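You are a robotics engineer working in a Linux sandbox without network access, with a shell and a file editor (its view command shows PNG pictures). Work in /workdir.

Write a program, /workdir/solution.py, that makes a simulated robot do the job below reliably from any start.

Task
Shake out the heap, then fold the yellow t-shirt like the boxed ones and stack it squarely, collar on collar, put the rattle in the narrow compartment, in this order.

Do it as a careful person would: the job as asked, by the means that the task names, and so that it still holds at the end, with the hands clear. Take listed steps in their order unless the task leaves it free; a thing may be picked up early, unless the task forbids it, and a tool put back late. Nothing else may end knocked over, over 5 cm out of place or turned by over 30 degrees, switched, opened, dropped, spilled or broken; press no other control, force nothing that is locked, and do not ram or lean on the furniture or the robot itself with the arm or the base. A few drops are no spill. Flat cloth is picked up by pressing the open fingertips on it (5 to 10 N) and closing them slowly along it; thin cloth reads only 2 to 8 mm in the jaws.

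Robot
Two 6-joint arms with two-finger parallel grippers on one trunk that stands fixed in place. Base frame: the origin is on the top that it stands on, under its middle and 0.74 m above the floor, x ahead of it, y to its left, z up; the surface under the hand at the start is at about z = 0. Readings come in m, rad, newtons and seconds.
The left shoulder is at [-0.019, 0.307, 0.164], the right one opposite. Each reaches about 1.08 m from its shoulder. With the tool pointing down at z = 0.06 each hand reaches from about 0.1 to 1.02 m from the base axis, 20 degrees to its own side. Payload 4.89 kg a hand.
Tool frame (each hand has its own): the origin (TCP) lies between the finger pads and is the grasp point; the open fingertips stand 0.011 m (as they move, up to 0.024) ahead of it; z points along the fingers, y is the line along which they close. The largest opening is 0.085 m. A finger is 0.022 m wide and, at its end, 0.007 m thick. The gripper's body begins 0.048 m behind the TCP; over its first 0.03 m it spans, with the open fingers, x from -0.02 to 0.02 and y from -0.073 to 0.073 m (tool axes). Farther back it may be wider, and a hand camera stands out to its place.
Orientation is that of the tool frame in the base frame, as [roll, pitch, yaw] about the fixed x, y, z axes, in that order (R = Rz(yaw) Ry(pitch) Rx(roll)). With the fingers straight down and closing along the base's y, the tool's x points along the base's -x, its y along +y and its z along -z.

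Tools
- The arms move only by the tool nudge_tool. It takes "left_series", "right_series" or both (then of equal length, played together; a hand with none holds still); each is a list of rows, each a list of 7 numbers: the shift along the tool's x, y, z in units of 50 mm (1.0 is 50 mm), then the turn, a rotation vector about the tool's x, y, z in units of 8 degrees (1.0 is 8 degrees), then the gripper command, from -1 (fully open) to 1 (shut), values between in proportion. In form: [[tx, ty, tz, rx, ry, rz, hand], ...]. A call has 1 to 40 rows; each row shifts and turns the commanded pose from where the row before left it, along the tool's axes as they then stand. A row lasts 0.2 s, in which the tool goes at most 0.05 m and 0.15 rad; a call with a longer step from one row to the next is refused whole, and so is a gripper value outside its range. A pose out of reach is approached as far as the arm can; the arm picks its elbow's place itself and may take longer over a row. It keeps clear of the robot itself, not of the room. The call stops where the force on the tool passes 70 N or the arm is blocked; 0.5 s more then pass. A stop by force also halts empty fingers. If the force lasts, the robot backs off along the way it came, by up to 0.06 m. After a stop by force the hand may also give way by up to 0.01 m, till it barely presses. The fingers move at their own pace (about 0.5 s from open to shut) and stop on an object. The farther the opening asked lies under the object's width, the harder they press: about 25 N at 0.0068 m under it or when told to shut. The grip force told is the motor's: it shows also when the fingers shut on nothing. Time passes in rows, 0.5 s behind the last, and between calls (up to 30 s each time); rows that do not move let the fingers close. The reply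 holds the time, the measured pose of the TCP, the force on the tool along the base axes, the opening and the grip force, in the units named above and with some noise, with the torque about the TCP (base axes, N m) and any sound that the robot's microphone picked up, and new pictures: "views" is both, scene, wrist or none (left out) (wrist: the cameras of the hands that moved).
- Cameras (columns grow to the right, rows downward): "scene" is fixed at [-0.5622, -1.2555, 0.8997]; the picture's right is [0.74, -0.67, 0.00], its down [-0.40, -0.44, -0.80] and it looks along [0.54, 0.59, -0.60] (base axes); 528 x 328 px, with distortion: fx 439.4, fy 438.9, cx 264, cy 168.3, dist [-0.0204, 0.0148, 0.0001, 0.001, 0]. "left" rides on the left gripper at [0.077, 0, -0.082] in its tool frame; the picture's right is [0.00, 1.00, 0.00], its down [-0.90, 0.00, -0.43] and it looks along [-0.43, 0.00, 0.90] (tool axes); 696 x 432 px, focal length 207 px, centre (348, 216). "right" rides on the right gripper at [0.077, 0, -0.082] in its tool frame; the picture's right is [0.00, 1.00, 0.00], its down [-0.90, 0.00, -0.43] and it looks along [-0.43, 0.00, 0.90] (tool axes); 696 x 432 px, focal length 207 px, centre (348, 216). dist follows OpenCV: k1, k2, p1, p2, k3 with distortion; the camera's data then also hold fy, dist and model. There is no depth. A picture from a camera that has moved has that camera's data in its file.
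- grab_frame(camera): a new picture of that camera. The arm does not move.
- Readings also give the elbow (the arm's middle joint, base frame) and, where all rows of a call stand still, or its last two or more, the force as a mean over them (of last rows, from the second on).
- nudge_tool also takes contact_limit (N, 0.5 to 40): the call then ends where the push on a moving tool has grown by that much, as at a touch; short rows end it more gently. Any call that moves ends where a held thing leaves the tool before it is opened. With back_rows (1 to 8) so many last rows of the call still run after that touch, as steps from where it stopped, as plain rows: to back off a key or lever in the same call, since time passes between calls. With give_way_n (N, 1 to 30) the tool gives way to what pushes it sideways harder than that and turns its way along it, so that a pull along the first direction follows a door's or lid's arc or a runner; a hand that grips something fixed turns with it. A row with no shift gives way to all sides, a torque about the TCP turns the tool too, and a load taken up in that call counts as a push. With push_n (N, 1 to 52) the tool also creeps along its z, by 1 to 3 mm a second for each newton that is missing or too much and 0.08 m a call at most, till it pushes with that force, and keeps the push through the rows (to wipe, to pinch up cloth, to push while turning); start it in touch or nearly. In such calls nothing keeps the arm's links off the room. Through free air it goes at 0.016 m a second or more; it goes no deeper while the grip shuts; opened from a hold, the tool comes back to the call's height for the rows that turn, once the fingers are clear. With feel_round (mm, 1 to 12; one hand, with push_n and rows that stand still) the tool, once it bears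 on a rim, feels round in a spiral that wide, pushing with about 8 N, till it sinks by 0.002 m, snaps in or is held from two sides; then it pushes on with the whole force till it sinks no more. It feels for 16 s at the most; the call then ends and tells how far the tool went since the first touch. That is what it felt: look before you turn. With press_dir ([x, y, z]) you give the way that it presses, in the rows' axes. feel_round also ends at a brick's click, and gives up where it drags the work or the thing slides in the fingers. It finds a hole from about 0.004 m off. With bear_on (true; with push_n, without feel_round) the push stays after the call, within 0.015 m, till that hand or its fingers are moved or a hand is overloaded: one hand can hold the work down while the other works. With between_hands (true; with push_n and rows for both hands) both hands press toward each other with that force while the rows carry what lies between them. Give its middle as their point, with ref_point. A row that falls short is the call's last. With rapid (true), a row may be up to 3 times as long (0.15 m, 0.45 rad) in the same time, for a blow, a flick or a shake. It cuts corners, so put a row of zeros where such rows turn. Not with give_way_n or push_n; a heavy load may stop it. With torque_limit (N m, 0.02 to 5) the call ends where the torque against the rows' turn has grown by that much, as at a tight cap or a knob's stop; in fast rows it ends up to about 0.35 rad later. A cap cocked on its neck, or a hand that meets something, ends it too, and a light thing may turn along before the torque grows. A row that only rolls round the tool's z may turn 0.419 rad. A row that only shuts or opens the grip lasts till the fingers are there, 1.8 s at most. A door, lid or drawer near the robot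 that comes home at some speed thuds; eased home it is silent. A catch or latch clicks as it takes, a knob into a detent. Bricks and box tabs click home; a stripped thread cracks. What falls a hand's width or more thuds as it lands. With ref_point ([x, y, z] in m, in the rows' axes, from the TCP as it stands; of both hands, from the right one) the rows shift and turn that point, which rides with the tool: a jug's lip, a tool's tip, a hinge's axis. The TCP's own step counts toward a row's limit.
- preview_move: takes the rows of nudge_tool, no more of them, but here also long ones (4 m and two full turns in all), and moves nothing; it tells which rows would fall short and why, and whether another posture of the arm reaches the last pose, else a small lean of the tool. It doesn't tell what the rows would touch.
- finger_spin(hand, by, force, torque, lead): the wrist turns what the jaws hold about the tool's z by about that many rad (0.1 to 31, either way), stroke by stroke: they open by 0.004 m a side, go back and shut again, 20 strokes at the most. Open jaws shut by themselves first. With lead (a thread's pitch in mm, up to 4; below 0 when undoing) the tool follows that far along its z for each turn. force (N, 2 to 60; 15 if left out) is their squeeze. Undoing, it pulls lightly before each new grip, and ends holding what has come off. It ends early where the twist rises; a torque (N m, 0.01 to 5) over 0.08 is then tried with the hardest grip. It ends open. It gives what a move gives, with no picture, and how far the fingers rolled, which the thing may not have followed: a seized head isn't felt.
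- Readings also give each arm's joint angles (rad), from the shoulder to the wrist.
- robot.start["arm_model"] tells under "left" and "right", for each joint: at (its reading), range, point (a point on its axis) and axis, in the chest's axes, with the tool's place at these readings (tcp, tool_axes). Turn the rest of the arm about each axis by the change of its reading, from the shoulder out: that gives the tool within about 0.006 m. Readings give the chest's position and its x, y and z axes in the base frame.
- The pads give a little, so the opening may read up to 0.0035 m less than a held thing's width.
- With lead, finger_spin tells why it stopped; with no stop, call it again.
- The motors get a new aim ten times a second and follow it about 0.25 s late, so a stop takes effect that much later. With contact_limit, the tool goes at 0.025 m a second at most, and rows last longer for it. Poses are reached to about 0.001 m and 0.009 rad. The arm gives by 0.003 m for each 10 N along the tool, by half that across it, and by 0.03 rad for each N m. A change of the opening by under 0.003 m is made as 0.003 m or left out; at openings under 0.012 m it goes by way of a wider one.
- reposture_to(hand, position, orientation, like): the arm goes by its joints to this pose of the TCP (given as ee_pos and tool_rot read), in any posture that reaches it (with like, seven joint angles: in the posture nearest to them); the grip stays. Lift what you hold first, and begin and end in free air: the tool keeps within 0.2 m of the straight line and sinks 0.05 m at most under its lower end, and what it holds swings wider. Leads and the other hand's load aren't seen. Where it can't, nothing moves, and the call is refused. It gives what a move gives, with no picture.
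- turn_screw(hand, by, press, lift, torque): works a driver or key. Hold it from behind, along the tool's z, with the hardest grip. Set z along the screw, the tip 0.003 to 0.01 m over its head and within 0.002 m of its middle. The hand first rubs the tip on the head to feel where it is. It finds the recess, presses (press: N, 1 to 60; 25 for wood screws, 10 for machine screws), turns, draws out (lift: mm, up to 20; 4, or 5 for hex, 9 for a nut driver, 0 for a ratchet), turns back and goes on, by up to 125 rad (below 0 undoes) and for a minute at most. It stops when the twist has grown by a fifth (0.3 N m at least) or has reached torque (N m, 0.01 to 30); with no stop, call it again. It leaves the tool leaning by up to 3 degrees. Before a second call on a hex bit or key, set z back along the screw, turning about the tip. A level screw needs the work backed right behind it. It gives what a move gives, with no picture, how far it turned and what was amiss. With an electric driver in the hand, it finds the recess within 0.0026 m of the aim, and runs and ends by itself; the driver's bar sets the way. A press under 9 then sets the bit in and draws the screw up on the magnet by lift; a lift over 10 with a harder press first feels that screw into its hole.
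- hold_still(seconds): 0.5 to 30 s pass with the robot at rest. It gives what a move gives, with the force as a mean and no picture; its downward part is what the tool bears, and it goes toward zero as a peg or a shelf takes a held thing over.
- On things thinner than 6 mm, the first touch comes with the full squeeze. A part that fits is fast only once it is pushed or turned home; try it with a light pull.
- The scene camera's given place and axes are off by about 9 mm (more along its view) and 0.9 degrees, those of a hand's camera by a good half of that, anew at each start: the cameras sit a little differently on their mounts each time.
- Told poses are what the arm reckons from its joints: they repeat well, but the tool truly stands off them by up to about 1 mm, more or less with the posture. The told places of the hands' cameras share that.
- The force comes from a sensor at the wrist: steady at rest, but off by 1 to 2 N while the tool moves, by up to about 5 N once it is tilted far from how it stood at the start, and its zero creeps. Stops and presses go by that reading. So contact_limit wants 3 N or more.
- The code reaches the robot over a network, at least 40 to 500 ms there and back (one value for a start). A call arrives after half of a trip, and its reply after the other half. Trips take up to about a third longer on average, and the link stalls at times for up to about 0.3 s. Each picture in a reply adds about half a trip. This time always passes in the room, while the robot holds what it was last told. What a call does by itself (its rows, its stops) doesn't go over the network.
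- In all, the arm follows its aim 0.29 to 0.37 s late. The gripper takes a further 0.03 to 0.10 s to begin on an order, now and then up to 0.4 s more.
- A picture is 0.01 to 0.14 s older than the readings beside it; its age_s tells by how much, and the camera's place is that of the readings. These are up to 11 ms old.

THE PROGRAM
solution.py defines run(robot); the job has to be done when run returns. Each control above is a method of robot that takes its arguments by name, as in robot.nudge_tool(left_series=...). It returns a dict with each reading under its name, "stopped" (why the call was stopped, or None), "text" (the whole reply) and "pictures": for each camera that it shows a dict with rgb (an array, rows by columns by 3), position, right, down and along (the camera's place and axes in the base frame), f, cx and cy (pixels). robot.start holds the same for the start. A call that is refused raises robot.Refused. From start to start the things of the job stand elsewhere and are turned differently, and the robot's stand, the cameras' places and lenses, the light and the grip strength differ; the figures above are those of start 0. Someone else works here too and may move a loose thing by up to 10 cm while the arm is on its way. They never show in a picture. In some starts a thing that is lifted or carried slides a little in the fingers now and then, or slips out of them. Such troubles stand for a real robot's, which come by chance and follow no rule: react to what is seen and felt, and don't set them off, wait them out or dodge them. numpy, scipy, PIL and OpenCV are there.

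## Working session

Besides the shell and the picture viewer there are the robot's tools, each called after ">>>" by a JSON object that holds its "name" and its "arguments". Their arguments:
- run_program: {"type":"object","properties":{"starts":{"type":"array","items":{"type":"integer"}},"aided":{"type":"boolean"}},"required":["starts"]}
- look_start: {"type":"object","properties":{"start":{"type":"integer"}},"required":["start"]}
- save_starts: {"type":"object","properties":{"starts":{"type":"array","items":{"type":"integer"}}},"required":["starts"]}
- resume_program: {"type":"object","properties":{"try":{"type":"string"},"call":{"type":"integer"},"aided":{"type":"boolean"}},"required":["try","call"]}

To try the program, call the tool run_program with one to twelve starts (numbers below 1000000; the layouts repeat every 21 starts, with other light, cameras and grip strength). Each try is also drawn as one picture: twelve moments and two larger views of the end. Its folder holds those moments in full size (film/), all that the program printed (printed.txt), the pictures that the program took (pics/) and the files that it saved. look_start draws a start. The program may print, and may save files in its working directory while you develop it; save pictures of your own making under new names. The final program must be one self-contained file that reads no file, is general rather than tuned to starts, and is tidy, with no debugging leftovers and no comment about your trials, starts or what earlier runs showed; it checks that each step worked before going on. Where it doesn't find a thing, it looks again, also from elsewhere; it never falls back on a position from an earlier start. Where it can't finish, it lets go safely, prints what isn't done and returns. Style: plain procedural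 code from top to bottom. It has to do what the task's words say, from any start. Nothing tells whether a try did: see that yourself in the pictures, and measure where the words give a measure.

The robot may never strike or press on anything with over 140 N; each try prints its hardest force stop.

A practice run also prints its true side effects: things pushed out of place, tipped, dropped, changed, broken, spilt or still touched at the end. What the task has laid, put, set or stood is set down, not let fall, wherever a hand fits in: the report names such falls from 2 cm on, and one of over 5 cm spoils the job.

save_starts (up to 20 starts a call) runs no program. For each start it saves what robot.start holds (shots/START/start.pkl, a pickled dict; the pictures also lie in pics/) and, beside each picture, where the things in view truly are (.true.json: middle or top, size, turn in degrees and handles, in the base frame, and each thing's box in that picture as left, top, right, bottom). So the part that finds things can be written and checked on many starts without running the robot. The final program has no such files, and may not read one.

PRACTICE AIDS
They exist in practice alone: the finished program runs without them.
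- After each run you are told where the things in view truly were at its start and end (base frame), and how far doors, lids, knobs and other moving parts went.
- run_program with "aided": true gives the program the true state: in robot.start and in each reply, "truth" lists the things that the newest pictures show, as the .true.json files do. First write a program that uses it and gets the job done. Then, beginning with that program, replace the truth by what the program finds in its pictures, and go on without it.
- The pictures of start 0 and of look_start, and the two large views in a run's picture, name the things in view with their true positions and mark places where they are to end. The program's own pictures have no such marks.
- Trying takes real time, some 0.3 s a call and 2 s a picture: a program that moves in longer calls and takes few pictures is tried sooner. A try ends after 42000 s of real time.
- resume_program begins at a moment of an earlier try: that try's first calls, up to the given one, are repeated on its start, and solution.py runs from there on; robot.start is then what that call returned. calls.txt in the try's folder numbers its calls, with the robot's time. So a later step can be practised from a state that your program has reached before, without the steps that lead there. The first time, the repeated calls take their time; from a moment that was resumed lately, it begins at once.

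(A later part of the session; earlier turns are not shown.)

```bash
cd /workdir; sed -n 1,290p src/c_do.py
```

```text
# ---------------------------------------------------------------- looking for things

OVER_MIDDLE = {hand: at((0.43, MIDDLE + 0.14 * SIDE[hand]), 0.29, -90 * SIDE[hand], (0, 0), WIDE) for hand in HANDS}
OVER_SIDES = {"left": at((0.43, 0.27), 0.29, 0, (0, 0), WIDE), "right": at((0.46, -0.62), 0.29, 0, (0, 0), WIDE)}


def look_at(place, height=0.22):
    """A picture from right over a place, by the hand on its side."""
    hand = "left" if place[1] > MIDDLE + 0.12 else "right"
    for yaw in (0, -90 * SIDE[hand]):
        pose = at(np.minimum(place + 0.02 * along(yaw), (S["wall"] - 0.12, 0.36)), height, yaw, -6 * along(yaw), WIDE)
        if route({hand: pose}):
            return look_from({hand: pose})
    return []


def see_cloth(pictures=None, z=0.005):
    """Looks for the yellow cloth, from more and more places till all of it is in view."""
    pictures = pictures or look_from(OVER_MIDDLE)
    cloth = find_cloth(pictures, z)
    if cloth is None:
        pictures += look_from(OVER_SIDES) + look_from(OVER_MIDDLE)
        cloth = find_cloth(pictures, z)
    if cloth is None:
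        raise Trouble("the yellow shirt is not in sight")
    if not cloth["whole"]:
        cloth = find_cloth(pictures + look_at(cloth["inside"].mean(0), 0.29), z) or cloth
    return cloth


def see_pile():
    place = np.array([0.22, -0.74])
    for _ in range(3):
        pictures = []
        for shift in (-0.06, 0.06):
            pictures += look_from({"right": at(place + (0.09, shift), 0.25, 0, (-20, 0), WIDE)})
        pile = find_pile(pictures)
        if pile is None:
            place = place + (0.08, 0.08)
            continue
        return pile
    raise Trouble("the boxed shirts are not in sight")


# ---------------------------------------------------------------- pinching cloth

PRESS = -0.003      # where the fingertips are sent to press on cloth


def yaws_for(hand, closing, swing=0.0):
    """The yaws that close along a heading, first the one that turns the camera away from the other hand."""
    best = -45 * SIDE[hand] - swing
    first = best + wrap(closing - 90 - best, 180)
    return [first, first - 180 * np.sign(first - best or 1)]


def first_clear(plans):
    """Of several plans, each with "spots" to go down on and a "path" to follow from there, one that is clear."""
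    best = None
    for plan in plans:
        hover = {hand: spot + at(z=0.025, xy=0, yaw=0, lean=0, grip=0, pace=0) for hand, spot in plan["spots"].items()}
        down = {hand: [np.r_[spot[:7], 0.013]] for hand, spot in plan["spots"].items()}
        found = route(hover, chain(down, plan["path"]))
        if found and (best is None or found[1] > best["room"] + 0.002):
            best = {**plan, "way": chain(found[0], down), "room": found[1]}
        if best and best["room"] > 0.008:
            break
    if best is None:
        raise Blocked("no clear way to take hold of the cloth")
    return best


def press(plan):
    """Brings the open fingertips down on the plan's spots, till they press gently."""
    move(plan["way"])
    for _ in range(3):
        push = {hand: S["force"][hand][2] for hand in plan["spots"]}
        wrong = {hand: [at(z=S["pose"][hand][2] + (force - 8) * 0.0004)] for hand, force in push.items()
                 if not 2.5 < force < 17}
        if not wrong:
            return
        move(wrong)


def closing(plan):
    """The rows that close the pressing fingers along the cloth; "drift" moves a hand on meanwhile."""
    path = {}
    for hand in plan["spots"]:
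        pose, drift = S["pose"][hand], np.asarray(plan.get("drift", {}).get(hand, (0.0, 0.0)))
        path[hand] = [at(pose[:2] + drift * i / 4, pose[2] + 0.0006 * i, pose[3] + 0.7 * (i % 2), grip=pose[6] * (1 - i / 4))
                      for i in range(1, 5)] + [at(z=pose[2] + 0.006)]
    return path


def holding(hands):
    return all(S["width"][hand] > 0.0012 for hand in hands)


def letting_go(place, z, sweep=(0.0, 0.0)):
    """Opens the fingers over a place; a sweep brushes the edge that they held flat."""
    return [at(place + np.multiply(sweep, part), z + rise, grip=opening)
            for part, rise, opening in ((0, 0.003, 0.02), (0.5, 0.005, 0.03), (1, 0.006, 0.035))] + [at(z=z + 0.02), at(z=0.13)]


def shaking(hands, z):
    return {hand: [at(z=height, pace=0.14) for height in (z + 0.11, z + 0.11, z, z) * 2] for hand in hands}


# ---------------------------------------------------------------- shaking out

def hanging(hand, yaw):
    return at((0.35, MIDDLE + 0.25 * SIDE[hand]), 0.46, yaw)


def drawing_out(hand, yaw):
    """Lays what hangs from one hand on the table, drawn out toward that hand's side."""
    side = SIDE[hand]
    end = np.array([0.42, MIDDLE + 0.24 * side])
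    return [at((0.325, MIDDLE - 0.19 * side), 0.44, yaw), at(end - (0, 0.06 * side), 0.03), at(end, 0.008), *letting_go(end, 0.008)]


def set_down():
    """Lays down what the hands still hold and leaves them open and clear. Tells the way it trails, if one hand drew it out."""
    S["pose"].update({hand: measured_pose(hand) for hand in HANDS})
    holders = [hand for hand in HANDS if S["squeeze"][hand] > 3 and holding([hand])]
    if len(holders) == 1 and S["pose"][holders[0]][2] > 0.15:
        hand, other = holders[0], HANDS[holders[0] == "left"]
        for yaw in (S["pose"][hand][3], 0):
            path = chain({other: [at(z=max(S["pose"][other][2], 0.13), grip=WIDE), REST[other]]},
                         {hand: [at(z=max(S["pose"][hand][2], 0.25)), at((0.35, MIDDLE + 0.25 * SIDE[hand]), 0.3, yaw, (0, 0)),
                                 hanging(hand, yaw)] + drawing_out(hand, yaw)})
            if clearance(path) > 0.002:
                move(path)
                return (0, -SIDE[hand])
    if holders:
        move({hand: [at(z=0.018, pace=0.01 if S["pose"][hand][2] < 0.15 else 0.047)] for hand in holders}, contact_limit=6.0)
    move({hand: [at(grip=max(S["pose"][hand][6], 0.04)), at(z=max(S["pose"][hand][2], 0.13))] for hand in HANDS})
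    return None


def floor_at(place):
    """The height of what cloth lies on at a place: the table or the pile. None near the box's walls."""
    pile = S["pile"]
    u, v = in_shirt(pile, place)
    if 0.035 < u < pile["length"] - 0.035 and abs(v) < pile["width"] / 2 - 0.03:
        return pile["top"]
    return 0.0 if u < -0.06 or abs(v) > pile["width"] / 2 + 0.08 else None


def shake_by_one_end(cloth, trail):
    """Lifts the cloth by a loose end, shakes it, and draws it out along the table. Tells the way it trails.

    What hung lowest and so trails the last time is a corner of the shirt, and the end to take.
    """
    def plans():
        ends = loose_ends(cloth)
        if trail is None:
            ends[:3] = sorted(ends[:3], key=lambda end: np.linalg.norm(end - (0.35, MIDDLE)))
        else:
            ends.sort(key=lambda end: -end @ trail)
        for place, inward in [tip_of(cloth, end) for end in ends] + [(cloth["inside"].mean(0), 90.0)]:
            floor = floor_at(place)
            for hand in () if floor is None else HANDS[::-1] if place[1] < 0.05 else HANDS:
                swing = wrap(-165 * SIDE[hand] - inward)
                for yaw in sorted(yaws_for(hand, inward + 90), key=lambda yaw: abs(wrap(yaw + swing))):
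                    held = wrap(yaw + swing + 90 * SIDE[hand]) - 90 * SIDE[hand]
                    lift = [at(z=floor + 0.03), at(((place[0] + 0.70) / 3, place[1] - 0.08 * SIDE[hand]), 0.28, (yaw + held) / 2),
                            hanging(hand, held)]
                    yield {"spots": {hand: at(place, floor + PRESS, yaw, (0, 0), 0.045)}, "hand": hand, "lift": lift, "held": held,
                           "path": chain({hand: lift}, shaking([hand], 0.46), {hand: drawing_out(hand, held)})}

    plan = first_clear(plans())
    hand = plan["hand"]
    press(plan)
    move(chain(closing(plan), {hand: plan["lift"]}))
    if not holding([hand]):
        raise Trouble("the pinch came up empty")
    move(shaking([hand], 0.46), rapid=True)
    move({hand: drawing_out(hand, plan["held"])})
    return (0, -SIDE[hand])


def side_by_side(x, apart, z, yaws, lean=0.0, pace=0.047):
    return {hand: [at((x, MIDDLE + SIDE[hand] * apart / 2), z, yaws[hand], (lean, 0), pace=pace)] for hand in HANDS}


def shake_by_two(grips, hang, inset, way_for, longest=None, sweep=0.0):
    """Lifts the cloth by two grips (place, closing heading, opening), shakes it and lays it down. Tells the way it trails.

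    It is laid away from the robot (way 1) or toward it (way -1), on a lane as long as the shirt; the grips end up inset from
    the lane's end. With longest, the hands first part by up to that much, till they feel the cloth taut between them.
    """
    middle_x = min(S["wall"], 0.74) - 0.085 - LENGTH / 2

    def shake_and_lay(way, apart, yaws, lean, run_up):
        first, last = middle_x - way * (LENGTH / 2 + run_up), middle_x + way * (LENGTH / 2 - inset)
        down = side_by_side(last, apart, 0.007, yaws, min(0, 260 * (last - 0.24)), pace=0.028)
        return (chain(side_by_side(0.31, apart, hang, yaws), shaking(HANDS, hang), side_by_side(first, apart, hang, yaws, lean)),
                chain(side_by_side(last - 0.05 * way, apart, 0.03, yaws), down,
                      {hand: letting_go(down[hand][0][:2], 0.007, (way * sweep, 0)) for hand in HANDS}))

    def plans():
        for run_up in (-0.02,) if longest else (0.045, 0.025, 0.0):
            for left, right in sorted((grips, grips[::-1]), key=lambda pair: pair[1][0][1] - pair[0][0][1]):
                grip, line = {"left": left, "right": right}, left[0] - right[0]
                swing, middle = wrap(90 - heading(line)), (left[0] + right[0]) / 2
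                if abs(swing) > 115:
                    continue
                way, apart = way_for(swing), min(np.linalg.norm(line) + 0.003, 0.50)
                options = {hand: yaws_for(hand, grip[hand][1], swing) for hand in HANDS}
                for pick, splay in (((0, 0), 0), ((0, 0), 9), ((0, 1), 0), ((1, 0), 0)):
                    yaw = {hand: options[hand][k] for hand, k in zip(HANDS, pick)}
                    spots = {hand: at(grip[hand][0], PRESS, yaw[hand], SIDE[hand] * splay * unit(line), grip[hand][2])
                             for hand in HANDS}
                    held = {hand: yaw[hand] + swing for hand in HANDS}
                    halfway = {hand: [at(z=0.025), at((middle + (0.31, MIDDLE)) / 2 + SIDE[hand] * apart / 2 * along(90 - swing / 2),
                                                      0.6 * hang, held[hand] - swing / 2)] for hand in HANDS}
                    lift = chain(halfway, side_by_side(0.31, apart, hang, held))
                    for lean in (-22, -32, -42) if way > 0 else (0, 25, 40, 52, 65, 78):
                        yield {"spots": spots, "lift": lift, "held": held, "apart": apart, "lay": (way, lean, run_up),
                               "path": chain(lift, *shake_and_lay(way, max(apart, (longest or 0) - 0.06), held, lean, run_up))}

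    plan = first_clear(plans())
    apart, (way, lean, run_up) = plan["apart"], plan["lay"]
    press(plan)
    move(chain(closing(plan), plan["lift"]))
    if longest and holding(HANDS):
        move(side_by_side(0.31, longest, hang, plan["held"], pace=0.004), contact_limit=3.0)
        apart = np.linalg.norm(S["pose"]["left"][:2] - S["pose"]["right"][:2]) - 0.016
    for path, rapid in zip(shake_and_lay(way, apart, plan["held"], lean, run_up), (True, False)):
        if not holding(HANDS):
            raise Trouble("a hand lost the cloth")
        move(path, rapid=rapid)
    return (-way, 0)


def shake_by_far_ends(cloth):
    grips = [(place, inward + 90, 0.045) for place, inward in (tip_of(cloth, end) for end in far_ends(cloth))]
    return shake_by_two(grips, 0.32, 0.075, lambda swing: -1, longest=0.54)


def edge_grips(cloth, shirt, edge, half_apart, inward):
    """Two grips just inside the edge that runs across the shirt at about u = edge."""
    rim, grips = in_shirt(shirt, cloth["outline"]), []
    for v in (-half_apart, half_apart):
        beside = rim[(np.abs(rim[:, 1] - v) < 0.004) & (np.abs(rim[:, 0] - edge) < 0.04), 0]
        if not len(beside):
            raise Blocked("the edge is not in the open")
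        u = inward * ((inward * beside).min() + 0.0205)
        grips.append((on_shirt(shirt, u, v), heading(shirt["axis"]), 0.035))
    return grips


def toward_hem(shirt, swing):
    """The way, away from the robot or toward it, in which the hem lies once the shirt has swung round by an angle."""
    return np.sign(along(heading(shirt["axis"]) + swing)[0])


def shake_by_shoulders(cloth, shirt, turn_over):
    return shake_by_two(edge_grips(cloth, shirt, 0.045, 0.135, 1), 0.40, 0.065,
                        lambda swing: toward_hem(shirt, swing) * (1 if turn_over else -1), sweep=0.025 * turn_over)


def shake_by_hem(cloth, hem, turn_over):
    return shake_by_two(edge_grips(cloth, hem, LENGTH, hem["width"] / 2 - 0.018, -1), 0.45, 0.02,
                        lambda swing: toward_hem(hem, swing) * (-1 if turn_over else 1))


def holds_for(cloth, shirt, trail, done):
    """What the shirt can be shaken by now, the best first.

    The end that trails is drawn smooth, so hem and shoulders take turns; the hem's turn leaves the shirt on its front.
    If they keep failing, the shirt is begun afresh: by one end, and then by the two ends that lie farthest apart.
    """
    hem, front_up = find_hem(cloth), shirt["front_up"]
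    top = shirt if shoulders_show(cloth, shirt, 0.35) else hem if cloth["size"] > 0.105 else None
    edges = []
    if hem and done[-2:] != ["hem"] * 2:
        edges.append(("hem", lambda: shake_by_hem(cloth, hem, front_up)))
    if top and done[-2:] != ["shoulders"] * 2:
        edges.append(("shoulders", lambda: shake_by_shoulders(cloth, top, front_up or S.get("always flip", False))))
    if len(done) < 7 or not set(done[-7:]) <= {"shoulders", "hem"}:
        yield from edges[::-1] if done[-1:] == ["hem"] and not (front_up and flat_place(cloth, shirt)) else edges
    drawn_out = np.linalg.norm(np.subtract(*far_ends(cloth))) > 0.39
    if done[-1:] == ["one end"] and trail is not None and (drawn_out or done[-3:] == ["one end"] * 3):
        yield "far ends", lambda: shake_by_far_ends(cloth)
    yield "one end", lambda: shake_by_one_end(cloth, trail)


def tries_left():
```

```bash
cd /workdir; sed -n 290,560p src/c_do.py
```

```text
def tries_left():
    return S["shakes left"] > 0 and time.monotonic() < S["deadline"]


def shake_out(cloth):
    """Shakes the shirt till it lies open and flat on its front. Tells its outline and place then.

    The first times that it does, it is shaken again if the tips of its sleeves are still tucked in.
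    """
    done, trail, shirt = [], None, read_shirt(cloth)
    while tries_left():
        S["shakes left"] -= 1
        for name, shake in holds_for(cloth, shirt, trail, done):
            try:
                trail = shake()
            except Blocked:
                continue
            except Trouble as trouble:
                print("Trying again:", trouble)
                trail, name = set_down(), "one end"
            done.append(name)
            break
        cloth = see_cloth()
        shirt = read_shirt(cloth)
        place = flat_place(cloth, shirt)
        if place and not shirt["front_up"]:
            if cloth["size"] > S["open enough"]:
                return cloth, place
            S["open enough"] -= 0.004
    raise Trouble("the shirt would not lie flat")


# ---------------------------------------------------------------- folding

def carry_edge(grips, inward, course):
    """Pinches an edge at two grips (where the outer finger stands, opening) and takes both along a course.

    The course is made for each grip from the place that the fingers shut on: (place, height, part of the tilt, opening).
    Tells whether both pinches held; if not, the edge is put back.
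    """
    def plans():
        for tilt in (30, 15, 0, -12):
            for left, right in sorted((grips, grips[::-1]), key=lambda pair: pair[1][0][1] - pair[0][0][1]):
                grip, line = {"left": left, "right": right}, left[0] - right[0]
                splay = unit(across(inward) * (across(inward) @ line)) * max(0, 0.20 - np.linalg.norm(line)) * 110
                options = {hand: yaws_for(hand, heading(inward), wrap(90 - heading(line)) / 2) for hand in HANDS}
                path = {hand: [at(place, z, None, -SIDE[hand] * splay - inward * tilt * part, opening, 0.04)
                               for place, z, part, opening in course(grip[hand][0] + inward * grip[hand][1])]
                        for hand in HANDS}
                for pick in ((0, 0), (0, 1), (1, 0)):
                    yield {"spots": {hand: at(grip[hand][0] + inward * grip[hand][1] / 2, PRESS, options[hand][k],
                                              -SIDE[hand] * splay, grip[hand][1]) for hand, k in zip(HANDS, pick)},
                           "drift": {hand: inward * grip[hand][1] / 2 for hand in HANDS}, "path": path}

    plan = first_clear(plans())
    press(plan)
    move(chain(closing(plan), {hand: plan["path"][hand][:1] for hand in HANDS}))
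    if holding(HANDS):
        move({hand: plan["path"][hand][1:] for hand in HANDS})
        return True
    move({hand: [at(spot[:2], 0.01, None, spot[4:6])] + letting_go(spot[:2], 0.01) for hand, spot in plan["spots"].items()})
    return False


def fold_over(grips, inward, crease, landing, sweep):
    """Turns an edge over about a crease, lets go, and brushes the end of the flap flat."""
    def course(held):
        radius = (crease - held) @ inward
        end = held + inward * 2 * radius
        arc = [(held + inward * radius * (1 - np.cos(np.pi * part)),
                0.008 + 0.7 * radius * np.sin(np.pi * part) + (landing - 0.008) * part, part, 0) for part in np.linspace(0, 1, 7)[1:]]
        brush = [(np.minimum(end + inward * far, (max(end[0], S["wall"] - 0.085), 1)), landing + rise, 0, 0.024) for far, rise in sweep]
        return arc + [(end, landing, 1, 0.016)] + brush + [(None, 0.13, 0, 0.024)]

    return carry_edge(grips, inward, course)


def fold_side(cloth, shirt, side, crease):
    """Folds one side in, sleeve and all. Tells the outline and the shirt's place afterwards."""
    for _ in range(3):
        rim, grips = in_shirt(shirt, cloth["outline"]) * (1, side), []
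        for stretch in (np.abs(rim[:, 0] - 0.125) < 0.02, np.abs(rim[:, 0] - (rim[rim[:, 1] > crease, 0].max() - 0.03)) < 0.008):
            u, v = rim[stretch][rim[stretch, 1].argmax()]
            inset, opening = (0.008, 0.032) if v > 0.18 else (0.003, 0.028)
            grips.append((on_shirt(shirt, u, side * (v - inset)), opening))
            if v < crease + 0.035:
                raise Trouble("a side would not stay folded")
        fold_over(grips, -side * across(shirt["axis"]), on_shirt(shirt, 0.0, side * crease), 0.012, S.get("sweep", ((0.006, 0), (0.028, 0), (0.05, 0))))
        stays = rim[:, 1] < crease - 0.03
        points, normals = rim[stays] * (1, side), in_shirt(shirt, shirt["origin"] + cloth["normals"][stays])
        cloth = see_cloth()
        shirt, match = settle_pattern(cloth, shirt, points, normals, np.ones(len(points)))
        if match.mean() < 0.7:
            raise Trouble("the shirt was pulled out of shape")
        if (side * in_shirt(shirt, cloth["outline"])[:, 1]).max() < crease + 0.022:
            return cloth, shirt
    raise Trouble("a side would not fold")


def see_pack(place, axis, z=0.012):
    """The outline of the folded shirt, seen from right over it, and its rectangle."""
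    cloth = see_cloth(look_at(place), z)
    return cloth, rectangle(cloth, axis)


def end_grips(cloth, pack, inset):
    """Two grips on the end that lies opposite the collar."""
    rim = in_shirt(pack, cloth["outline"])
    return [(on_shirt(pack, rim[np.abs(rim[:, 1] - v) < 0.005, 0].max() - inset, v), 0.035) for v in (-0.062, 0.062)]


def fold_hem(cloth, strip, pile):
    """Folds the hem up to the shoulders. Tells the outline and its rectangle afterwards."""
    crease = pile["length"] - 0.004
    for _ in range(3):
        if not is_neat(cloth, strip, LENGTH - 0.012, pile["width"] - 0.006):
            raise Trouble("the sides are not folded neatly")
        if fold_over(end_grips(cloth, strip, 0.004), -strip["axis"], on_shirt(strip, crease, 0.0), 0.028, ((0.006, 0), (0.023, 0), (0.04, 0))):
            return see_pack(on_shirt(strip, crease / 2, 0.0), strip["axis"])
        cloth = see_cloth()
        strip = rectangle(cloth, strip["axis"])
    raise Trouble("the hem would not be picked up")


def turn_over(cloth, pack, pile):
    """Lifts the folded shirt by its fold till it hangs, and lays it on its other side. Tells outline and rectangle afterwards."""
    back, hang = pack["axis"], pack["length"] - 0.02

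    def course(held):
        stand = held + back * (0.02 + hang)
        end = stand - back * (hang + abs(stand[0] - np.clip(stand[0], 0.255, S["wall"] - 0.11)))
        return [(held + back * 0.01, 0.035, 0, 0), (end + back * hang, hang + 0.035, 0, 0), (None, None, 0, 0),
                (end + back * (hang - 0.02), hang, 0, 0), (end + back * 0.04, 0.045, 1, 0), (end, 0.016, 1, 0),
                (end, 0.02, 1, 0.016), (end - back * 0.004, 0.024, 1, 0.03), (end - back * 0.03, 0.04, 1, 0.03), (None, 0.13, 0, 0.03)]

    for _ in range(3):
        if not is_neat(cloth, pack, pile["length"] - 0.008, pile["width"]):
            raise Trouble("the hem is not folded neatly")
        if carry_edge(end_grips(cloth, pack, -0.005), -back, course):
            return see_pack((S["pose"]["left"][:2] + S["pose"]["right"][:2]) / 2 + 0.13 * back, -back)
        cloth, pack = see_pack(cloth["inside"].mean(0), back)
    raise Trouble("the folded shirt would not be picked up")


def fold_like(pile, cloth, shirt):
    """Folds the shirt, which lies on its front, to the size of the boxed ones and turns its front up. Tells its rectangle."""
    for side in (1, -1):
        cloth, shirt = fold_side(cloth, shirt, side, pile["width"] / 2 - 0.004)
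    cloth, pack = fold_hem(cloth, rectangle(cloth, shirt["axis"]), pile)
    cloth, pack = turn_over(cloth, pack, pile)
    if not is_neat(cloth, pack, pile["length"], pile["width"]) or not faces_up(cloth, pack):
        raise Trouble("the folded shirt did not turn over neatly")
    return pack


# ---------------------------------------------------------------- stacking

PIVOT = 0.135       # a folded shirt that is pulled sideways by its fold swings about a point this far behind it
BITE = 0.011        # how far inside the fold the fingertips hold it
LOW = 0.014         # held no higher than this, it stays flat while it swings


def towing_course(pack, pile):
    """The hand's (place, heading of the shirt, height) on the way along the table, round to face the box, and onto the pile."""
    here, facing = on_shirt(pack, pack["length"] - BITE - PIVOT, 0.0), heading(pack["axis"])
    ahead = on_shirt(pile, -min(0.23, S["wall"] - 0.125 - pile["origin"][0]), 0.0)
    goal = on_shirt(pile, (pile["length"] + pack["length"]) / 2 - BITE - PIVOT - 0.023, 0.0)
    stops = [(ahead + (-0.01, 0.27), LOW)] * bool(here[1] > ahead[1] + 0.37)
    stops += [(ahead, LOW), (ahead + 0.005 * pile["axis"], LOW)]
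    stops += [(place, pile["top"] + 0.033) for place in (ahead + 0.025 * pile["axis"], goal)]
    course = [(here, facing, LOW)]
    for place, z in stops:
        swing = wrap(heading(place - here) - facing)
        if abs(swing) > 0.5:
            course += [(here, facing + part, LOW) for part in np.linspace(0, swing, int(abs(swing) / 15) + 2)[1:]]
        here, facing = place, facing + swing
        course.append((here, facing, z))
    return [(place + PIVOT * along(way), way, z) for place, way, z in course]


def tow(pack, pile):
    """Takes the folded shirt by the middle of its fold, draws it onto the pile and lets go there."""
    course, opening = towing_course(pack, pile), 0.055
    start, swing, ahead, top = course[0][1], course[-1][1] - course[0][1], pile["axis"], pile["top"]
    end = course[-1][0] + 0.017 * ahead
    leave = [at(end + 0.008 * ahead, top + 0.016, pace=0.02), at(end, top + 0.009), at(z=top + 0.014, grip=0.016),
             at(end + 0.003 * ahead, top + 0.018, grip=0.03), at(end + 0.03 * ahead, top + 0.028, pace=0.015), at(z=0.15)]

    def plans():
        for tilt, yaw in product((35, 28), yaws_for("right", start, swing / 2)):
            slant = np.radians(tilt)
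            for lean, aside in ((35, 0), (35, 12), (30, 22), (20, 30)):
                path = [at(place, z, yaw + way - start, -tilt * along(way), pace=0.04) for place, way, z in course]
                for point in path:
                    point[4] = max(point[4], -200 * (S["wall"] - 0.09 - point[0]))
                axes = leaning(-across(ahead) * aside) @ tool_frame(at(0, 0, yaw + swing, -ahead * lean))[1]
                path[-1][3:6] = np.hstack(attitude(axes, yaw + swing))
                spot = at(on_shirt(pack, pack["length"] + 0.004 - np.cos(slant) * opening / 2, 0.0),
                          PRESS + np.sin(slant) * (opening / 2 + 0.007) - 0.003, yaw, -tilt * pack["axis"], opening)
                yield {"spots": {"right": spot}, "course": path, "slant": slant, "path": {"right": path + leave}}

    plan = first_clear(plans())
    press(plan)
    pose = S["pose"]["right"]
    shut = np.r_[course[0][0], pose[2] - np.sin(plan["slant"]) * opening / 2 + 0.003]
    move({"right": [at(pose[:2] + (shut - pose[:3])[:2] * i / 4, pose[2] + (shut[2] - pose[2]) * i / 4,
                       pose[3] + 0.7 * (i % 2), grip=opening * (1 - i / 4)) for i in range(1, 5)]
          + [at(z=shut[2] + 0.003), plan["course"][0]]})
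    for path in (plan["course"][1:-2], plan["course"][-2:] + leave):
        if not holding(["right"]):
            raise Trouble("the folded shirt is not in the fingers")
        move({"right": path})


def stack(pack, pile):
    """Stacks the folded shirt on the pile. Where it gets away from the fingers on the open table, it is taken again."""
    middle, axis = on_shirt(pack, pack["length"] / 2, 0.0), pack["axis"]
    for _ in range(4):
        cloth, pack = see_pack(middle, axis)
        if not is_neat(cloth, pack, pile["length"], pile["width"]) or cloth["inside"][:, 1].mean() < pile["origin"][1] + 0.15:
            break
        try:
            return tow(pack, pile)
        except Blocked:
            raise
        except Trouble as trouble:
            print("Trying again:", trouble)
            axis = -unit(S["pose"]["right"][4:6])
            middle = S["pose"]["right"][:2] - 0.11 * axis
            set_down()
    raise Trouble("the folded shirt did not get to the pile")


def see_stack(pile):
    """The yellow cloth in the box, and whether it lies on the pile neatly, edge on edge and collar on collar."""
    view = at(on_shirt(pile, pile["length"] / 2, 0.0) + (0.10, 0), 0.22, 0, (-20, 0), WIDE)
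    cloth = see_cloth(look_from({"right": view}), pile["top"] + 0.012)
    pack = rectangle(cloth, pile["axis"])
    u, v = np.meshgrid((0.0, 1.0), (-0.5, 0.5))
    these, those = [on_shirt(shape, u * shape["length"], v * shape["width"]) for shape in (pack, pile)]
    square = np.abs(in_shirt(pile, these) - in_shirt(pile, those)).max() < 0.024
    return cloth, square and is_neat(cloth, pack, pile["length"], pile["width"]) and faces_up(cloth, pack)


def put_shirt_away(cloth):
    S.update({"pile": see_pile(), "shakes left": 50, "deadline": time.monotonic() + 32000, "open enough": 0.130})
    cloth = see_cloth(look_at(cloth["inside"].mean(0)))
    while tries_left():
        try:
            pack = fold_like(S["pile"], *shake_out(cloth))
            S["pile"] = see_pile()
            stack(pack, S["pile"])
            cloth, neat = see_stack(S["pile"])
            if neat:
                return
            print("Starting over: the shirt does not lie neatly on the pile")
        except Trouble as trouble:
            print("Starting over:", trouble)
            set_down()
            cloth = see_cloth()
    raise Trouble("the shirt would not come out neat")
```

```bash
cd /workdir; cat src/d_rattle.py src/e_run.py; cat dev/hooks.py dev/e13.py dev/mk.sh; cat dev/dry.py dev/drychain.py
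```

```text
# ---------------------------------------------------------------- putting the rattle away

OPEN_TABLE = np.array([0.33, -0.10])
RATTLE_VIEWS = [("right", (0.24, -0.06), 0.22, 0, (-20, 0)), ("left", (0.22, 0.12), 0.22, 0, (-20, 0)),
                ("right", (0.14, -0.13), 0.20, 30, (-15, 0)), ("right", (0.42, -0.30), 0.29, 0, (0, 0)),
                ("right", (0.40, -0.65), 0.29, 0, (-10, 0)), ("right", (0.16, -0.74), 0.25, 0, (-15, 0)),
                ("left", (0.45, 0.22), 0.29, 0, (0, 0))]


def see_rattle():
    for hand, *view in RATTLE_VIEWS:
        if route({hand: at(*view, WIDE)}):
            rattle = find_rattle(*look_from({hand: at(*view, WIDE)}))
            if rattle:
                return rattle
    raise Trouble("the rattle is not in sight")


def over_compartment(pile):
    """Pictures of the narrow compartment, from one place after another."""
    place = on_shirt(pile, pile["length"] + 0.054, 0.0)
    for shift, lean in (((0.09, -0.03), (-15, 0)), ((0.08, -0.09), (-15, 10)), ((0.14, -0.03), (-20, 0))):
        view = {"right": at(place + shift, 0.22, 0, lean, WIDE)}
        if route(view):
            yield look_from(view)[0]


def see_compartment(pile):
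    for picture in over_compartment(pile):
        compartment = find_compartment(picture, pile)
        if compartment:
            return compartment
    raise Trouble("the narrow compartment is not in sight")


def beside_rattle(point, yaw, pitch, roll, back=0.0, **rest):
    """The waypoint with the fingers round a point of the rattle, or that far back from it; the rattle lies along yaw."""
    axes = turn([0, 0, np.radians(yaw)]) @ turn([np.radians(roll), 0, 0]) @ turn([0, np.radians(pitch), 0]) @ UPRIGHT
    tips = point + (0.009 - back) * axes[:, 2]
    return at(tips[:2], tips[2], *attitude(axes, yaw), **rest)


def rattle_plans(rattle, compartment, pile):
    """Ways to carry the rattle: straight to the compartment or, where that can't be done, out onto the open table."""
    def plan(hand, shift, yaw, pitch, roll, goal, goal_yaw, goal_roll, via):
        point = rattle["middle"] + np.r_[shift * rattle["axis"], 0]
        out, clear = point + (0.04, 0, 0.03), np.r_[max(point[0], 0.22), point[1], max(point[2] + 0.05, 0.08)]
        opening = 0.06 if shift else 0.04
        return {"hand": hand, "stays": hand == "right" and len(via) > 0, "width": BALL if shift else 0.012,
                "hover": beside_rattle(point, yaw, pitch, roll, 0.075, grip=WIDE),
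                "reach": [beside_rattle(point, yaw, pitch, roll, 0.045, grip=opening), beside_rattle(point, yaw, pitch, roll, pace=0.02)],
                "carry": [beside_rattle(out, yaw, pitch, roll, pace=0.025), beside_rattle(clear, yaw, pitch, roll)]
                + [beside_rattle(place, yaw + (goal_yaw - yaw) * part, pitch, 0) for place, part in via]
                + [beside_rattle(goal, goal_yaw, pitch, goal_roll, back) for back in (0.14 if via else 0.06, 0.012)],
                "lower": [beside_rattle(goal, goal_yaw, pitch, goal_roll, -0.012, pace=0.003)],
                "leave": [at(grip=opening - 0.01), beside_rattle(goal, goal_yaw, pitch, goal_roll, 0.14, pace=0.03)]}

    facing = heading(rattle["axis"])
    toward_pile = -pile["axis"]
    via = [(np.r_[0.37, -0.28, 0.16], 0.4), (np.r_[0.31, -0.64, 0.17], 0.8)]
    for pitch in (0, 15, -15, 28, -28):
        for yaw in yaws_for("right", facing + 90):
            for goal_yaw in yaws_for("right", heading(compartment["axis"]) + 90):
                goal = np.r_[compartment["middle"], 0.004 + BALL / 2]
                roll = 12 * np.sign(across(along(goal_yaw)) @ toward_pile)
                yield plan("right", 0.0, yaw, pitch, 0, goal, goal_yaw, roll, via)
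    if np.linalg.norm(rattle["middle"][:2] - OPEN_TABLE) > 0.05:
        ball = BALLS_APART / 2
        ways = [(shift, twist, pitch, roll) for shift, twists in ((0.0, [0]), (ball, [0, 25, -25]), (-ball, [0, 25, -25]))
                for twist in twists for pitch in (0, 15, -15, 28, -28) + (42, -42) * (shift != 0) for roll in (0, 14, -14)]
        for shift, twist, pitch, roll in sorted(ways, key=lambda way: np.abs(way) @ (800, 1, 1, 2)):
            for hand in HANDS if rattle["middle"][1] > 0 else HANDS[::-1]:
                for yaw in yaws_for(hand, facing + twist + 90):
                    yield plan(hand, shift, yaw, pitch, roll, np.r_[OPEN_TABLE, BALL / 2], np.clip(yaw, -60, 60), roll, [])


def carry_rattle(rattle, compartment, pile):
    """Takes the rattle one stage on. Tells where it is seen instead, if not where expected, and whether it has arrived."""
    best = None
    for plan in rattle_plans(rattle, compartment, pile):
        hand = plan["hand"]
        found = route({hand: plan["hover"]}, {hand: plan["reach"] + plan["carry"] + plan["lower"] + plan["leave"]})
        if found and (best is None or found[1] > best[1] + 0.002) and in_reach(chain(found[0], {hand: plan["reach"] + plan["carry"][:2]})):
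            best = (*found, plan)
        if best and best[1] > 0.008:
            break
    if best is None:
        raise Trouble("no clear way to the rattle")
    way, _, plan = best
    hand = plan["hand"]
    move(way)
    seen = find_rattle(take_picture(hand))
    if seen is None or np.linalg.norm(seen["middle"] - rattle["middle"]) > 0.006 or abs(seen["axis"] @ rattle["axis"]) < 0.99:
        return seen, False
    move({hand: plan["reach"] + [at(grip=plan["width"] - 0.01)]})
    if abs(S["width"][hand] - plan["width"]) > 0.007:
        raise Trouble("the fingers missed the rattle")
    move({hand: plan["carry"]})
    if S["width"][hand] < plan["width"] - 0.007:
        raise Trouble("the rattle slipped from the fingers")
    move({hand: plan["lower"]}, contact_limit=4.0)
    move({hand: plan["leave"]})
    return None, plan["stays"]


def rattle_is_in(compartment, pile):
    for picture in over_compartment(pile):
        rattle = find_rattle(picture)
        if rattle:
            u, v = in_shirt({"origin": compartment["middle"], "axis": compartment["axis"]}, rattle["middle"][:2])
            return abs(u) < compartment["length"] / 2 and abs(v) < 0.03 and rattle["middle"][2] < 0.04
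    return False


def put_rattle_away(pile):
    compartment, rattle = see_compartment(pile), None
    for _ in range(12):
        try:
            rattle, arrived = carry_rattle(rattle or see_rattle(), compartment, pile)
        except Trouble as trouble:
            print("Trying again:", trouble)
            rattle, arrived = None, S["pose"]["right"][1] < -0.55
            set_down()
        if arrived and rattle_is_in(compartment, pile):
            return
    raise Trouble("the rattle would not go into its compartment")


# ---------------------------------------------------------------- the job

def survey():
    """Finds the wall ahead, which bounds the arms' room, and tells where the heap lies."""
    pictures = look_from(OVER_SIDES)
    wall = find_wall(pictures[0]) or find_wall(look_from(OVER_MIDDLE)[0])
    if wall:
        S["wall"] = wall - 0.003
    return see_cloth(pictures)


def run(robot):
    undone = ["shaking out, folding and stacking the yellow t-shirt", "putting the rattle in the narrow compartment"]
    begin(robot)
    try:
        put_shirt_away(survey())
        undone.pop(0)
        put_rattle_away(S["pile"])
        undone.pop(0)
    except Trouble as trouble:
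        print("Giving up:", trouble)
    try:
        set_down()
        travel({})
    except Trouble as trouble:
        print("The hands could not go to rest:", trouble)
    print("Not done: " + "; ".join(undone) if undone else "All done.")
# ---------------------------------------------------------------- development hooks
import time, pickle, traceback
np.set_printoptions(precision=3, suppress=True, linewidth=200)
D = {"n": 0}
def print(*a):
    with open("log.txt", "a") as f: f.write(" ".join(str(x) for x in a) + "\n")
def spy(robot):
    for name in ("nudge_tool", "grab_frame"):
        pass
class Spy:
    def __init__(s, robot):
        s.r = robot; s.Refused = robot.Refused; s.start = dict(robot.start); D["truth"] = s.start.get("truth"); D["t"] = s.start.get("t", 0); D["call"] = 0
        if "arm_model" not in s.start:
            o = pickle.load(open("/workdir/shots/0/start.pkl", "rb")); s.start["arm_model"] = o["arm_model"]; s.start.setdefault("chest position", o["chest position"])
    def nudge_tool(s, **kw):
        t0 = time.time(); r = s.r.nudge_tool(**kw); D["call"] += 1
        hs = [h for h in HANDS if h + "_series" in kw]
        print("%3d move %2d rows t=%.1f dt=%.1f real %.0f" % (D["call"], len(kw[hs[0] + "_series"]), r["t"], r["t"] - D["t"], time.time() - t0),
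              *["%s %s w=%.4f F=%s" % (h[0], np.array(r[h + "_ee_pos"]), r[h + "_width"], r[h + "_force"]) for h in hs], (r["stopped"] or "")[:110])
        if "sound" in r["text"] or "heard" in r["text"]: print("      ", [l for l in r["text"].split("\n") if "sound" in l or "heard" in l])
        D["t"] = r["t"]
        return r
    def grab_frame(s, **kw):
        r = s.r.grab_frame(**kw); D["call"] += 1
        if r.get("truth"): D["truth"] = r["truth"]
        return r
    def __getattr__(s, k): return getattr(s.r, k)
def tee():
    for t in D.get("truth") or []:
        if t["name"].startswith("yellow"): return {k: v for k, v in t.items() if k not in ("name", "box")}
def save(name, **kw):
    D["n"] += 1
    pickle.dump({**kw, "truth": D.get("truth"), "wall": S["wall"], "call": D["call"], "pose": dict(S["pose"])}, open("p%03d_%s.pkl" % (D["n"], name), "wb"))
def slim(pictures): return [{**p, "free": p["free"].astype(np.float16)} for p in pictures]
_find_cloth, _find_pile, _first_clear = find_cloth, find_pile, first_clear
def find_cloth(pictures, z=0.005):
    c = _find_cloth(pictures, z); save("cloth", pictures=slim(pictures), z=z)
    print("  p%03d cloth" % D["n"], None if c is None else "size %.4f whole %s print %d" % (c["size"], c["whole"], len(c["print"])), tee())
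    return c
def find_pile(pictures):
    c = _find_pile(pictures); save("pile", pictures=slim(pictures)); print("  p%03d pile" % D["n"], c, [t for t in D.get("truth") or [] if "narrow" in t["name"]]); return c
def first_clear(plans):
    t0 = time.process_time(); p = _first_clear(plans); print("  plan room %.3f cpu %.1f" % (p["room"], time.process_time() - t0), {h: v[:7] for h, v in p["spots"].items()}, p.get("lay", "")); return p
def shows(sh): return "score %.2f front %s " % (sh["score"], sh["front_up"]) + " ".join("%s %.1f/%.1f" % (k[:3], *sh["shows"][k]) for k in ("collar", "shoulder", "sleeve", "cuff", "side", "hem"))
def peek(*cams):
    for c in cams: save(c, pic=S["robot"].grab_frame(camera=c)["pictures"][c])
    print("  peek p%03d" % D["n"], tee())
def start_no():
    return [0.573, 0.552, 0.553, 0.579, 0.559, 0.52, 0.483, 0.504, 0.572, 0.548, 0.56, 0.545].index(round(tee()["centre"][0], 3))
_find_rattle, _find_compartment = find_rattle, find_compartment
def true(name): return [{k: v for k, v in t.items() if k in ("centre", "top", "yaw", "tilt")} for t in D.get("truth") or [] if name in t["name"]]
def find_rattle(picture):
    r = _find_rattle(picture); save("rattle", pic=slim([picture])[0]); print("  p%03d rattle" % D["n"], r and (r["middle"], round(heading(r["axis"]))), true("rattle")); return r
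def find_compartment(picture, pile):
    r = _find_compartment(picture, pile); save("comp", pic=slim([picture])[0], pile=pile); print("  p%03d comp" % D["n"], r, true("narrow")); return r
def start_no():
    import os
    return int(os.getcwd().split("start")[-1])
def stage(*a): print("STAGE t=%.0f" % D["t"], *a)
def watched(name, tell=lambda out, *a: ""):
    f = globals()[name]
    def g(*a, **k):
        stage(">", name)
        try: out = f(*a, **k)
        except Trouble as t:
            stage("<", name, type(t).__name__, t); raise
        stage("<", name, tell(out, *a)); return out
    globals()[name] = g
def brief(r): return " ".join("%s=%s" % (k, np.round(r[k], 3)) for k in ("origin", "axis", "length", "width") if k in r)
for n in ("shake_by_one_end", "shake_by_far_ends", "shake_by_shoulders", "shake_by_hem", "tow", "put_rattle_away", "set_down"): watched(n)
for n in ("shake_out", "fold_side", "fold_hem", "turn_over"): watched(n, lambda out, *a: brief(out[1]))
watched("see_stack", lambda out, *a: out[1])
_read_shirt, _is_neat, _faces_up = read_shirt, is_neat, faces_up
def read_shirt(cloth):
    sh = _read_shirt(cloth); print("READ p%03d size %.3f" % (D["n"], cloth["size"]), shows(sh), "flat", flat_place(cloth, sh) is not None, "hem", find_hem(cloth) is not None); return sh
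def is_neat(cloth, pack, length, width):
    ok = _is_neat(cloth, pack, length, width); u, v = in_shirt(pack, cloth["outline"]).T
    print("NEAT p%03d" % D["n"], ok, brief(pack), "want %.3f %.3f" % (length, width), "out %.3f %.3f" % (np.abs(v).max() - pack["width"] / 2, u.max() - pack["length"])); return ok
def faces_up(cloth, pack):
    ok = _faces_up(cloth, pack); print("FACE", ok, "%.4f" % (len(cloth["print"]) * PIXEL ** 2), in_shirt(pack, np.median(cloth["print"], axis=0)) if len(cloth["print"]) else ""); return ok
_run = run
def run(robot):
    try: _run(Spy(robot))
    except Exception: print(traceback.format_exc())
_tries_left = tries_left
def tries_left(): return _tries_left() and D["t"] < 400
_survey = survey
def survey():
    n = start_no()
    if n % 2 == 0: S["always flip"] = True
    if n // 2 % 2: S["sweep"] = ((0.006, 0), (0.018, 0.004), (0.03, 0.016))
    print("VARIANT", S.get("always flip"), S.get("sweep"))
    return _survey()
cd /workdir; cat src/[a-y]_*.py dev/hooks.py dev/$1.py > solution.py
# kinematics-only dry run of the steps on drawn shirts
exec(open('/workdir/dev/off.py').read())
class Dry(Rb):
    def __init__(s, st):
        Rb.__init__(s, st); s.r=dict(s.start); s.t=0; s.rows=0
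    def nudge_tool(s, views='none', rapid=False, contact_limit=None, **kw):
        r=dict(s.r)
        for h in HANDS:
            rows=kw.get(h+'_series')
            if not rows: continue
            assert len(rows)<=40
            p=np.array(r[h+'_ee_pos']); R=Rotation.from_euler('xyz',r[h+'_tool_rot']).as_matrix(); q=np.array(r[h+'_joint angles'])
            for w in rows:
                w=np.array(w); k=3 if rapid else 1
                assert np.linalg.norm(w[:3])<=k+1e-6 and np.linalg.norm(w[3:6])*np.radians(8)<=0.15*k+1e-6 and abs(w[6])<=1,w
                p=p+R@w[:3]*0.05; R=R@turn(w[3:6]*np.radians(8)); S['tool'][h]=(p,R); q2=angles_for(h,q,measured_pose(h)); assert q2 is not None,('reach',h,p); q=q2
            r[h+'_ee_pos']=list(p); r[h+'_tool_rot']=list(Rotation.from_matrix(R).as_euler('xyz')); r[h+'_joint angles']=list(q); r[h+'_width']=max(0.004,(1-w[6])/2*0.085); n=len(rows)
            r[h+'_force']=[0,0,8 if p[2]<0.04 else 0]
        s.t+=0.2*n+0.9; s.r=r; r['stopped']=None; return r
def drawn(poly):
    area=(-0.1,-1.0,0.75,0.56); m=np.zeros((567,1040),np.uint8)
    cv2.fillPoly(m,[np.int32(((np.array(poly)-area[:2])/PIXEL)[:,::-1])],1); c=shape_of(m>0,area); c['print']=[]; c['whole']=True; return c
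def drawn_shirt(o,a):
    sh={'origin':np.array(o,float),'axis':along(a),'front_up':False}; return drawn(on_shirt(sh,*pattern()[0].T)),sh
_fc=first_clear
def first_clear(plans):
    t0=time.time(); p=_fc(plans); print('   room %.3f cpu %.1f'%(p['room'],time.time()-t0),{h:v[:6] for h,v in p['spots'].items()},p.get('lay',''), {h:v[-1][:6] for h,v in row_poses(p['path']).items()} if 0 else ''); return p
def tryit(name,f,*a):
    t=S['robot'].t; print(name)
    try: f(*a); print('   sim %.0f'%(S['robot'].t-t))
    except Trouble as e: print('   TROUBLE',e)
def why(path):
    rows, angles = row_poses(path), dict(S["angles"]); balls = {hand: arm_balls(hand, angles[hand]) for hand in HANDS}; least=(1,'')
    for i in range(len(next(iter(rows.values())))):
        for hand in rows:
            q=angles[hand]; angles[hand] = angles_for(hand, q, rows[hand][i])
            if angles[hand] is None: return 'reach %s %s from %s'%(hand,rows[hand][i],q)
            b=balls[hand] = arm_balls(hand, angles[hand]); g=[room_gap(x[None]) for x in b]; k=np.argmin(g)
            least=min(least,(g[k],'room %s ball %d %s at %s'%(hand,k,b[k],rows[hand][i])))
            least=min(least,(gap_between(b[:6],b[-6:])-0.01,'self %s at %s'%(hand,rows[hand][i])))
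        l, r = balls["left"][:, None], balls["right"][None]
        d=np.linalg.norm(l[..., :3] - r[..., :3], axis=2) - l[..., 3] - r[..., 3]-0.01
        least=min(least,(d.min(),'arms %s at %s'%(np.unravel_index(d.argmin(),d.shape),[rows[h][i][:6] for h in rows])))
    return '%.3f %s'%least
_cl=clearance; VERB=[0]
def clearance(path):
    c=_cl(path)
    if VERB[0]>0 and c<0.012: VERB[0]-=1; print('     ',why(path))
    return c
def layout(st):
    th=[t for f in glob.glob(f'/workdir/shots/{st}/pics/*.true.json') for t in json.load(open(f))['things']]
    n=[t for t in th if 'narrow' in t['name']]; r=[t for t in th if t['name']=='rattle']
    if not n: return None,r
    a=wrap(n[0]['yaw']+90,180); pc=np.array(n[0]['top'][:2])+0.173*along(a)
    return {'origin':pc+along(a)*0.115,'axis':-along(a),'length':0.229,'width':0.189,'top':0.046,'c':pc,'a':a,'comp':np.array(n[0]['top'][:2])},r
exec(open('/workdir/dev/dry.py').read())
# full folding chain on drawn shirts, both orientations, both walls
def strip_of(sh,w=0.187,L=0.42):
    return drawn(on_shirt(sh,np.array([0.01,0.01,L,L]),np.array([-w/2,w/2,w/2,-w/2])))
def half_of(sh,side,crease):
    p=pattern()[0].copy(); p[:,1]=side*np.minimum(side*p[:,1],crease); return drawn(on_shirt(sh,*p.T))
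Q=[]
is_neat=lambda *a: True
def see_cloth(pictures=None,z=0.005):
    if pictures is None: travel(OVER_MIDDLE)
    return Q.pop(0)
def look_from(poses): travel(poses); return [1]
import itertools
for wall in (0.742,0.69):
  far=min(wall,0.74)-0.085
  for name,o,a in (('collar far',(far,-0.04),180),('collar far turned',(far+0.015,-0.02),186),('collar far short',(far-0.015,-0.06),174),('collar near',(far-0.43,-0.04),0),('collar near turned',(far-0.445,-0.06),6),('collar near long',(far-0.415,-0.02),-6)):
    print('=====',wall,name)
    begin(Dry(0)); S['wall']=wall; pile=S['pile']=layout(0)[0]; travel(OVER_MIDDLE)
    c,sh=drawn_shirt(o,a); cr=0.09
    Q[:]=[half_of(sh,1,cr)]; tryit('side +',fold_side,c,sh,1,cr)
    c=half_of(sh,1,cr); Q[:]=[strip_of(sh)]; tryit('side -',fold_side,c,sh,-1,cr)
    c=strip_of(sh); st=rectangle(c,sh['axis']); Q[:]=[strip_of(sh,L=0.235)]; tryit('hem',fold_hem,c,st,pile)
    c=strip_of(sh,L=0.235); pk=rectangle(c,sh['axis']); Q[:]=[c]; tryit('turn',turn_over,c,pk,pile)
    mid=(S['pose']['right'][:2]); 
    e=on_shirt(pk,pk['length']+0.005-0.035,0.); stand=e+pk['axis']*pk['length']; end=stand-pk['axis']*(pk['length']-0.02+abs(stand[0]-np.clip(stand[0],0.255,wall-0.11)))
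    s2={'origin':end+pk['axis']*(0.235-0.015),'axis':-pk['axis']}; print('   pack after', s2)
    for st_no in (0,1,6,7,12):
        pl=layout(st_no)[0]
        if pl is None or (wall<0.7)!=(st_no in (1,6,7)): continue
        travel({}); tryit('tow %d'%st_no,tow,rectangle(strip_of(s2,L=0.24),s2['axis']),pl)
```

```bash
cd /workdir; ls runs/ | tail -14; ls runs/023_start333 runs/023_start333/film; cat /tmp/t24.py; cat dev/sum.sh; cat /tmp/t23.py
```

```text
021_start220
022_start220
023_start315
023_start316
023_start321
023_start322
023_start326
023_start327
023_start329
023_start330
023_start331
023_start332
023_start333
023_start334
runs/023_start333:
calls.txt
film
film.png
log.txt
p001_cloth.pkl
p002_cloth.pkl
p003_pile.pkl
p004_cloth.pkl
p005_cloth.pkl
p006_cloth.pkl
p007_cloth.pkl
p008_cloth.pkl
p009_cloth.pkl
p010_cloth.pkl
p011_cloth.pkl
p012_cloth.pkl
p013_cloth.pkl
p014_cloth.pkl
p015_pile.pkl
p016_cloth.pkl
p017_cloth.pkl
p018_comp.pkl
p019_rattle.pkl
p020_rattle.pkl
p021_rattle.pkl
p022_rattle.pkl
p023_rattle.pkl
p024_rattle.pkl
p025_rattle.pkl
p026_rattle.pkl
pics
printed.txt
solution.py

runs/023_start333/film:
00_0s.png
01_19s.png
02_41s.png
03_63s.png
04_83s.png
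05_107s.png
06_132s.png
07_157s.png
08_192s.png
09_230s.png
10_272s.png
11_307s.png
exec(open('/workdir/dev/off.py').read())
ims=[]
L=[('020_start212',22),('020_start230',17),('023_start315',18),('023_start321',21),('023_start333',17),('023_start327',25),('023_start326',15),('023_start327',13),('023_start329',15),('023_start329',32),('023_start330',19),('023_start334',26)]
for r,n in L:
    d=pickle.load(open(f'/workdir/runs/{r}/p{n:03d}_cloth.pkl','rb')); S['wall']=d['wall']
    pf=[f for f in sorted(glob.glob(f'/workdir/runs/{r}/p*_pile.pkl')) if int(f.split('/')[-1][1:4])<n][-1]
    pile=find_pile(pickle.load(open(pf,'rb'))['pictures'])
    c=find_cloth(d['pictures'],d['z']); pk=rectangle(c,pile['axis'])
    u,v=np.meshgrid((0.,1.),(-.5,.5)); a,b=[on_shirt(s,u*s['length'],v*s['width']) for s in (pk,pile)]
    e=(in_shirt(pile,a)-in_shirt(pile,b)).reshape(4,2)
    t=[t for t in d['truth'] if t['name'].startswith('yellow')][0]
    red=[t for t in d['truth'] if 'red t' in t['name']]
    U=in_shirt(pile,c['outline'])
    print(r,n,'turn %.1f'%wrap(heading(pk['axis'])-heading(pile['axis'])),'L %.3f W %.3f'%(pk['length'],pk['width']),'mid',e.mean(0),'u %.3f..%.3f v %.3f..%.3f'%(U[:,0].min(),U[:,0].max()-pile['length'],U[:,1].min()+pile['width']/2,U[:,1].max()-pile['width']/2),'neck',in_shirt(pile,t['neck'][:2]),'top',t['top_z'],'pile err',(in_shirt(pile,red[0]['centre'][:2])-(pile['length']/2,0),round(wrap(heading(pile['axis'])-red[0]['yaw']+90,180),1)) if red else '')
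    mid=on_shirt(pile,pile['length']/2,0.); area=(*(mid-0.17),*(mid+0.17)); sc=1.8
    im=cv2.resize(rgb_top(d['pictures'],area,d['z']),None,fx=sc,fy=sc,interpolation=cv2.INTER_CUBIC)
    px=lambda q:np.int32([((p[1]-area[1])/PIXEL*sc,(p[0]-area[0])/PIXEL*sc) for p in q])
    cv2.polylines(im,[px(b.reshape(4,2)[[0,1,3,2]])],True,(0,0,255),1); cv2.polylines(im,[px(a.reshape(4,2)[[0,1,3,2]])],True,(0,160,0),1)
    label(im,f'{r} {n}'); ims.append(im)
sheet('/workdir/v/a.png',ims,4)
# usage: sum.sh run starts...
r=$1; shift
for s in "$@"; do echo; echo "=== $s"; grep -E "STAGE.*(>|Trouble|Blocked)|READ|NEAT|FACE|Trying|Giving|Traceback|Error|All done|Not done" runs/${r}_start$s/log.txt | sed 's/STAGE //; s/shake_by_//; s/READ //; s/size //; s/score //; s/front True/F/; s/front False/b/; s/flat True/FLAT/; s/flat False//; s/hem True/HEM/; s/hem False//; s/0\.\([0-9]\)\//.\1\//g; s/\/0\./\/./g; s/origin=//; s/axis=//' | awk '/^t=.*>/{printf "%s %s ", $1, $3; next}{print}'; done
exec(open('/workdir/dev/dry.py').read())
C=pickle.load(open('/tmp/cloths.pkl','rb'))
prev={}
for k in sorted(C):
    if not k.startswith('020'): continue
    c,t,w=C[k]
    if c['size']<0.066: continue
    begin(Dry(0)); S['wall']=w; S['pile']=layout(0)[0]; travel(OVER_MIDDLE); sh=read_shirt(c)
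    names=[]
    import io,contextlib
    for name,f in holds_for(c,sh,(1,0),['one end','far ends']):
        if name=='one end': break
        begin(Dry(0)); S['wall']=w; travel(OVER_MIDDLE)
        o=io.StringIO()
        try:
            with contextlib.redirect_stdout(o): f()
            names.append(name+' '+re.sub(r'\{.*\}|np.float64','',o.getvalue().strip()))
        except Trouble as e: names.append(name+' '+type(e).__name__+' '+str(e)[:12])
    print(k,'%.3f %.2f'%(c['size'],w),names,flush=True)
```

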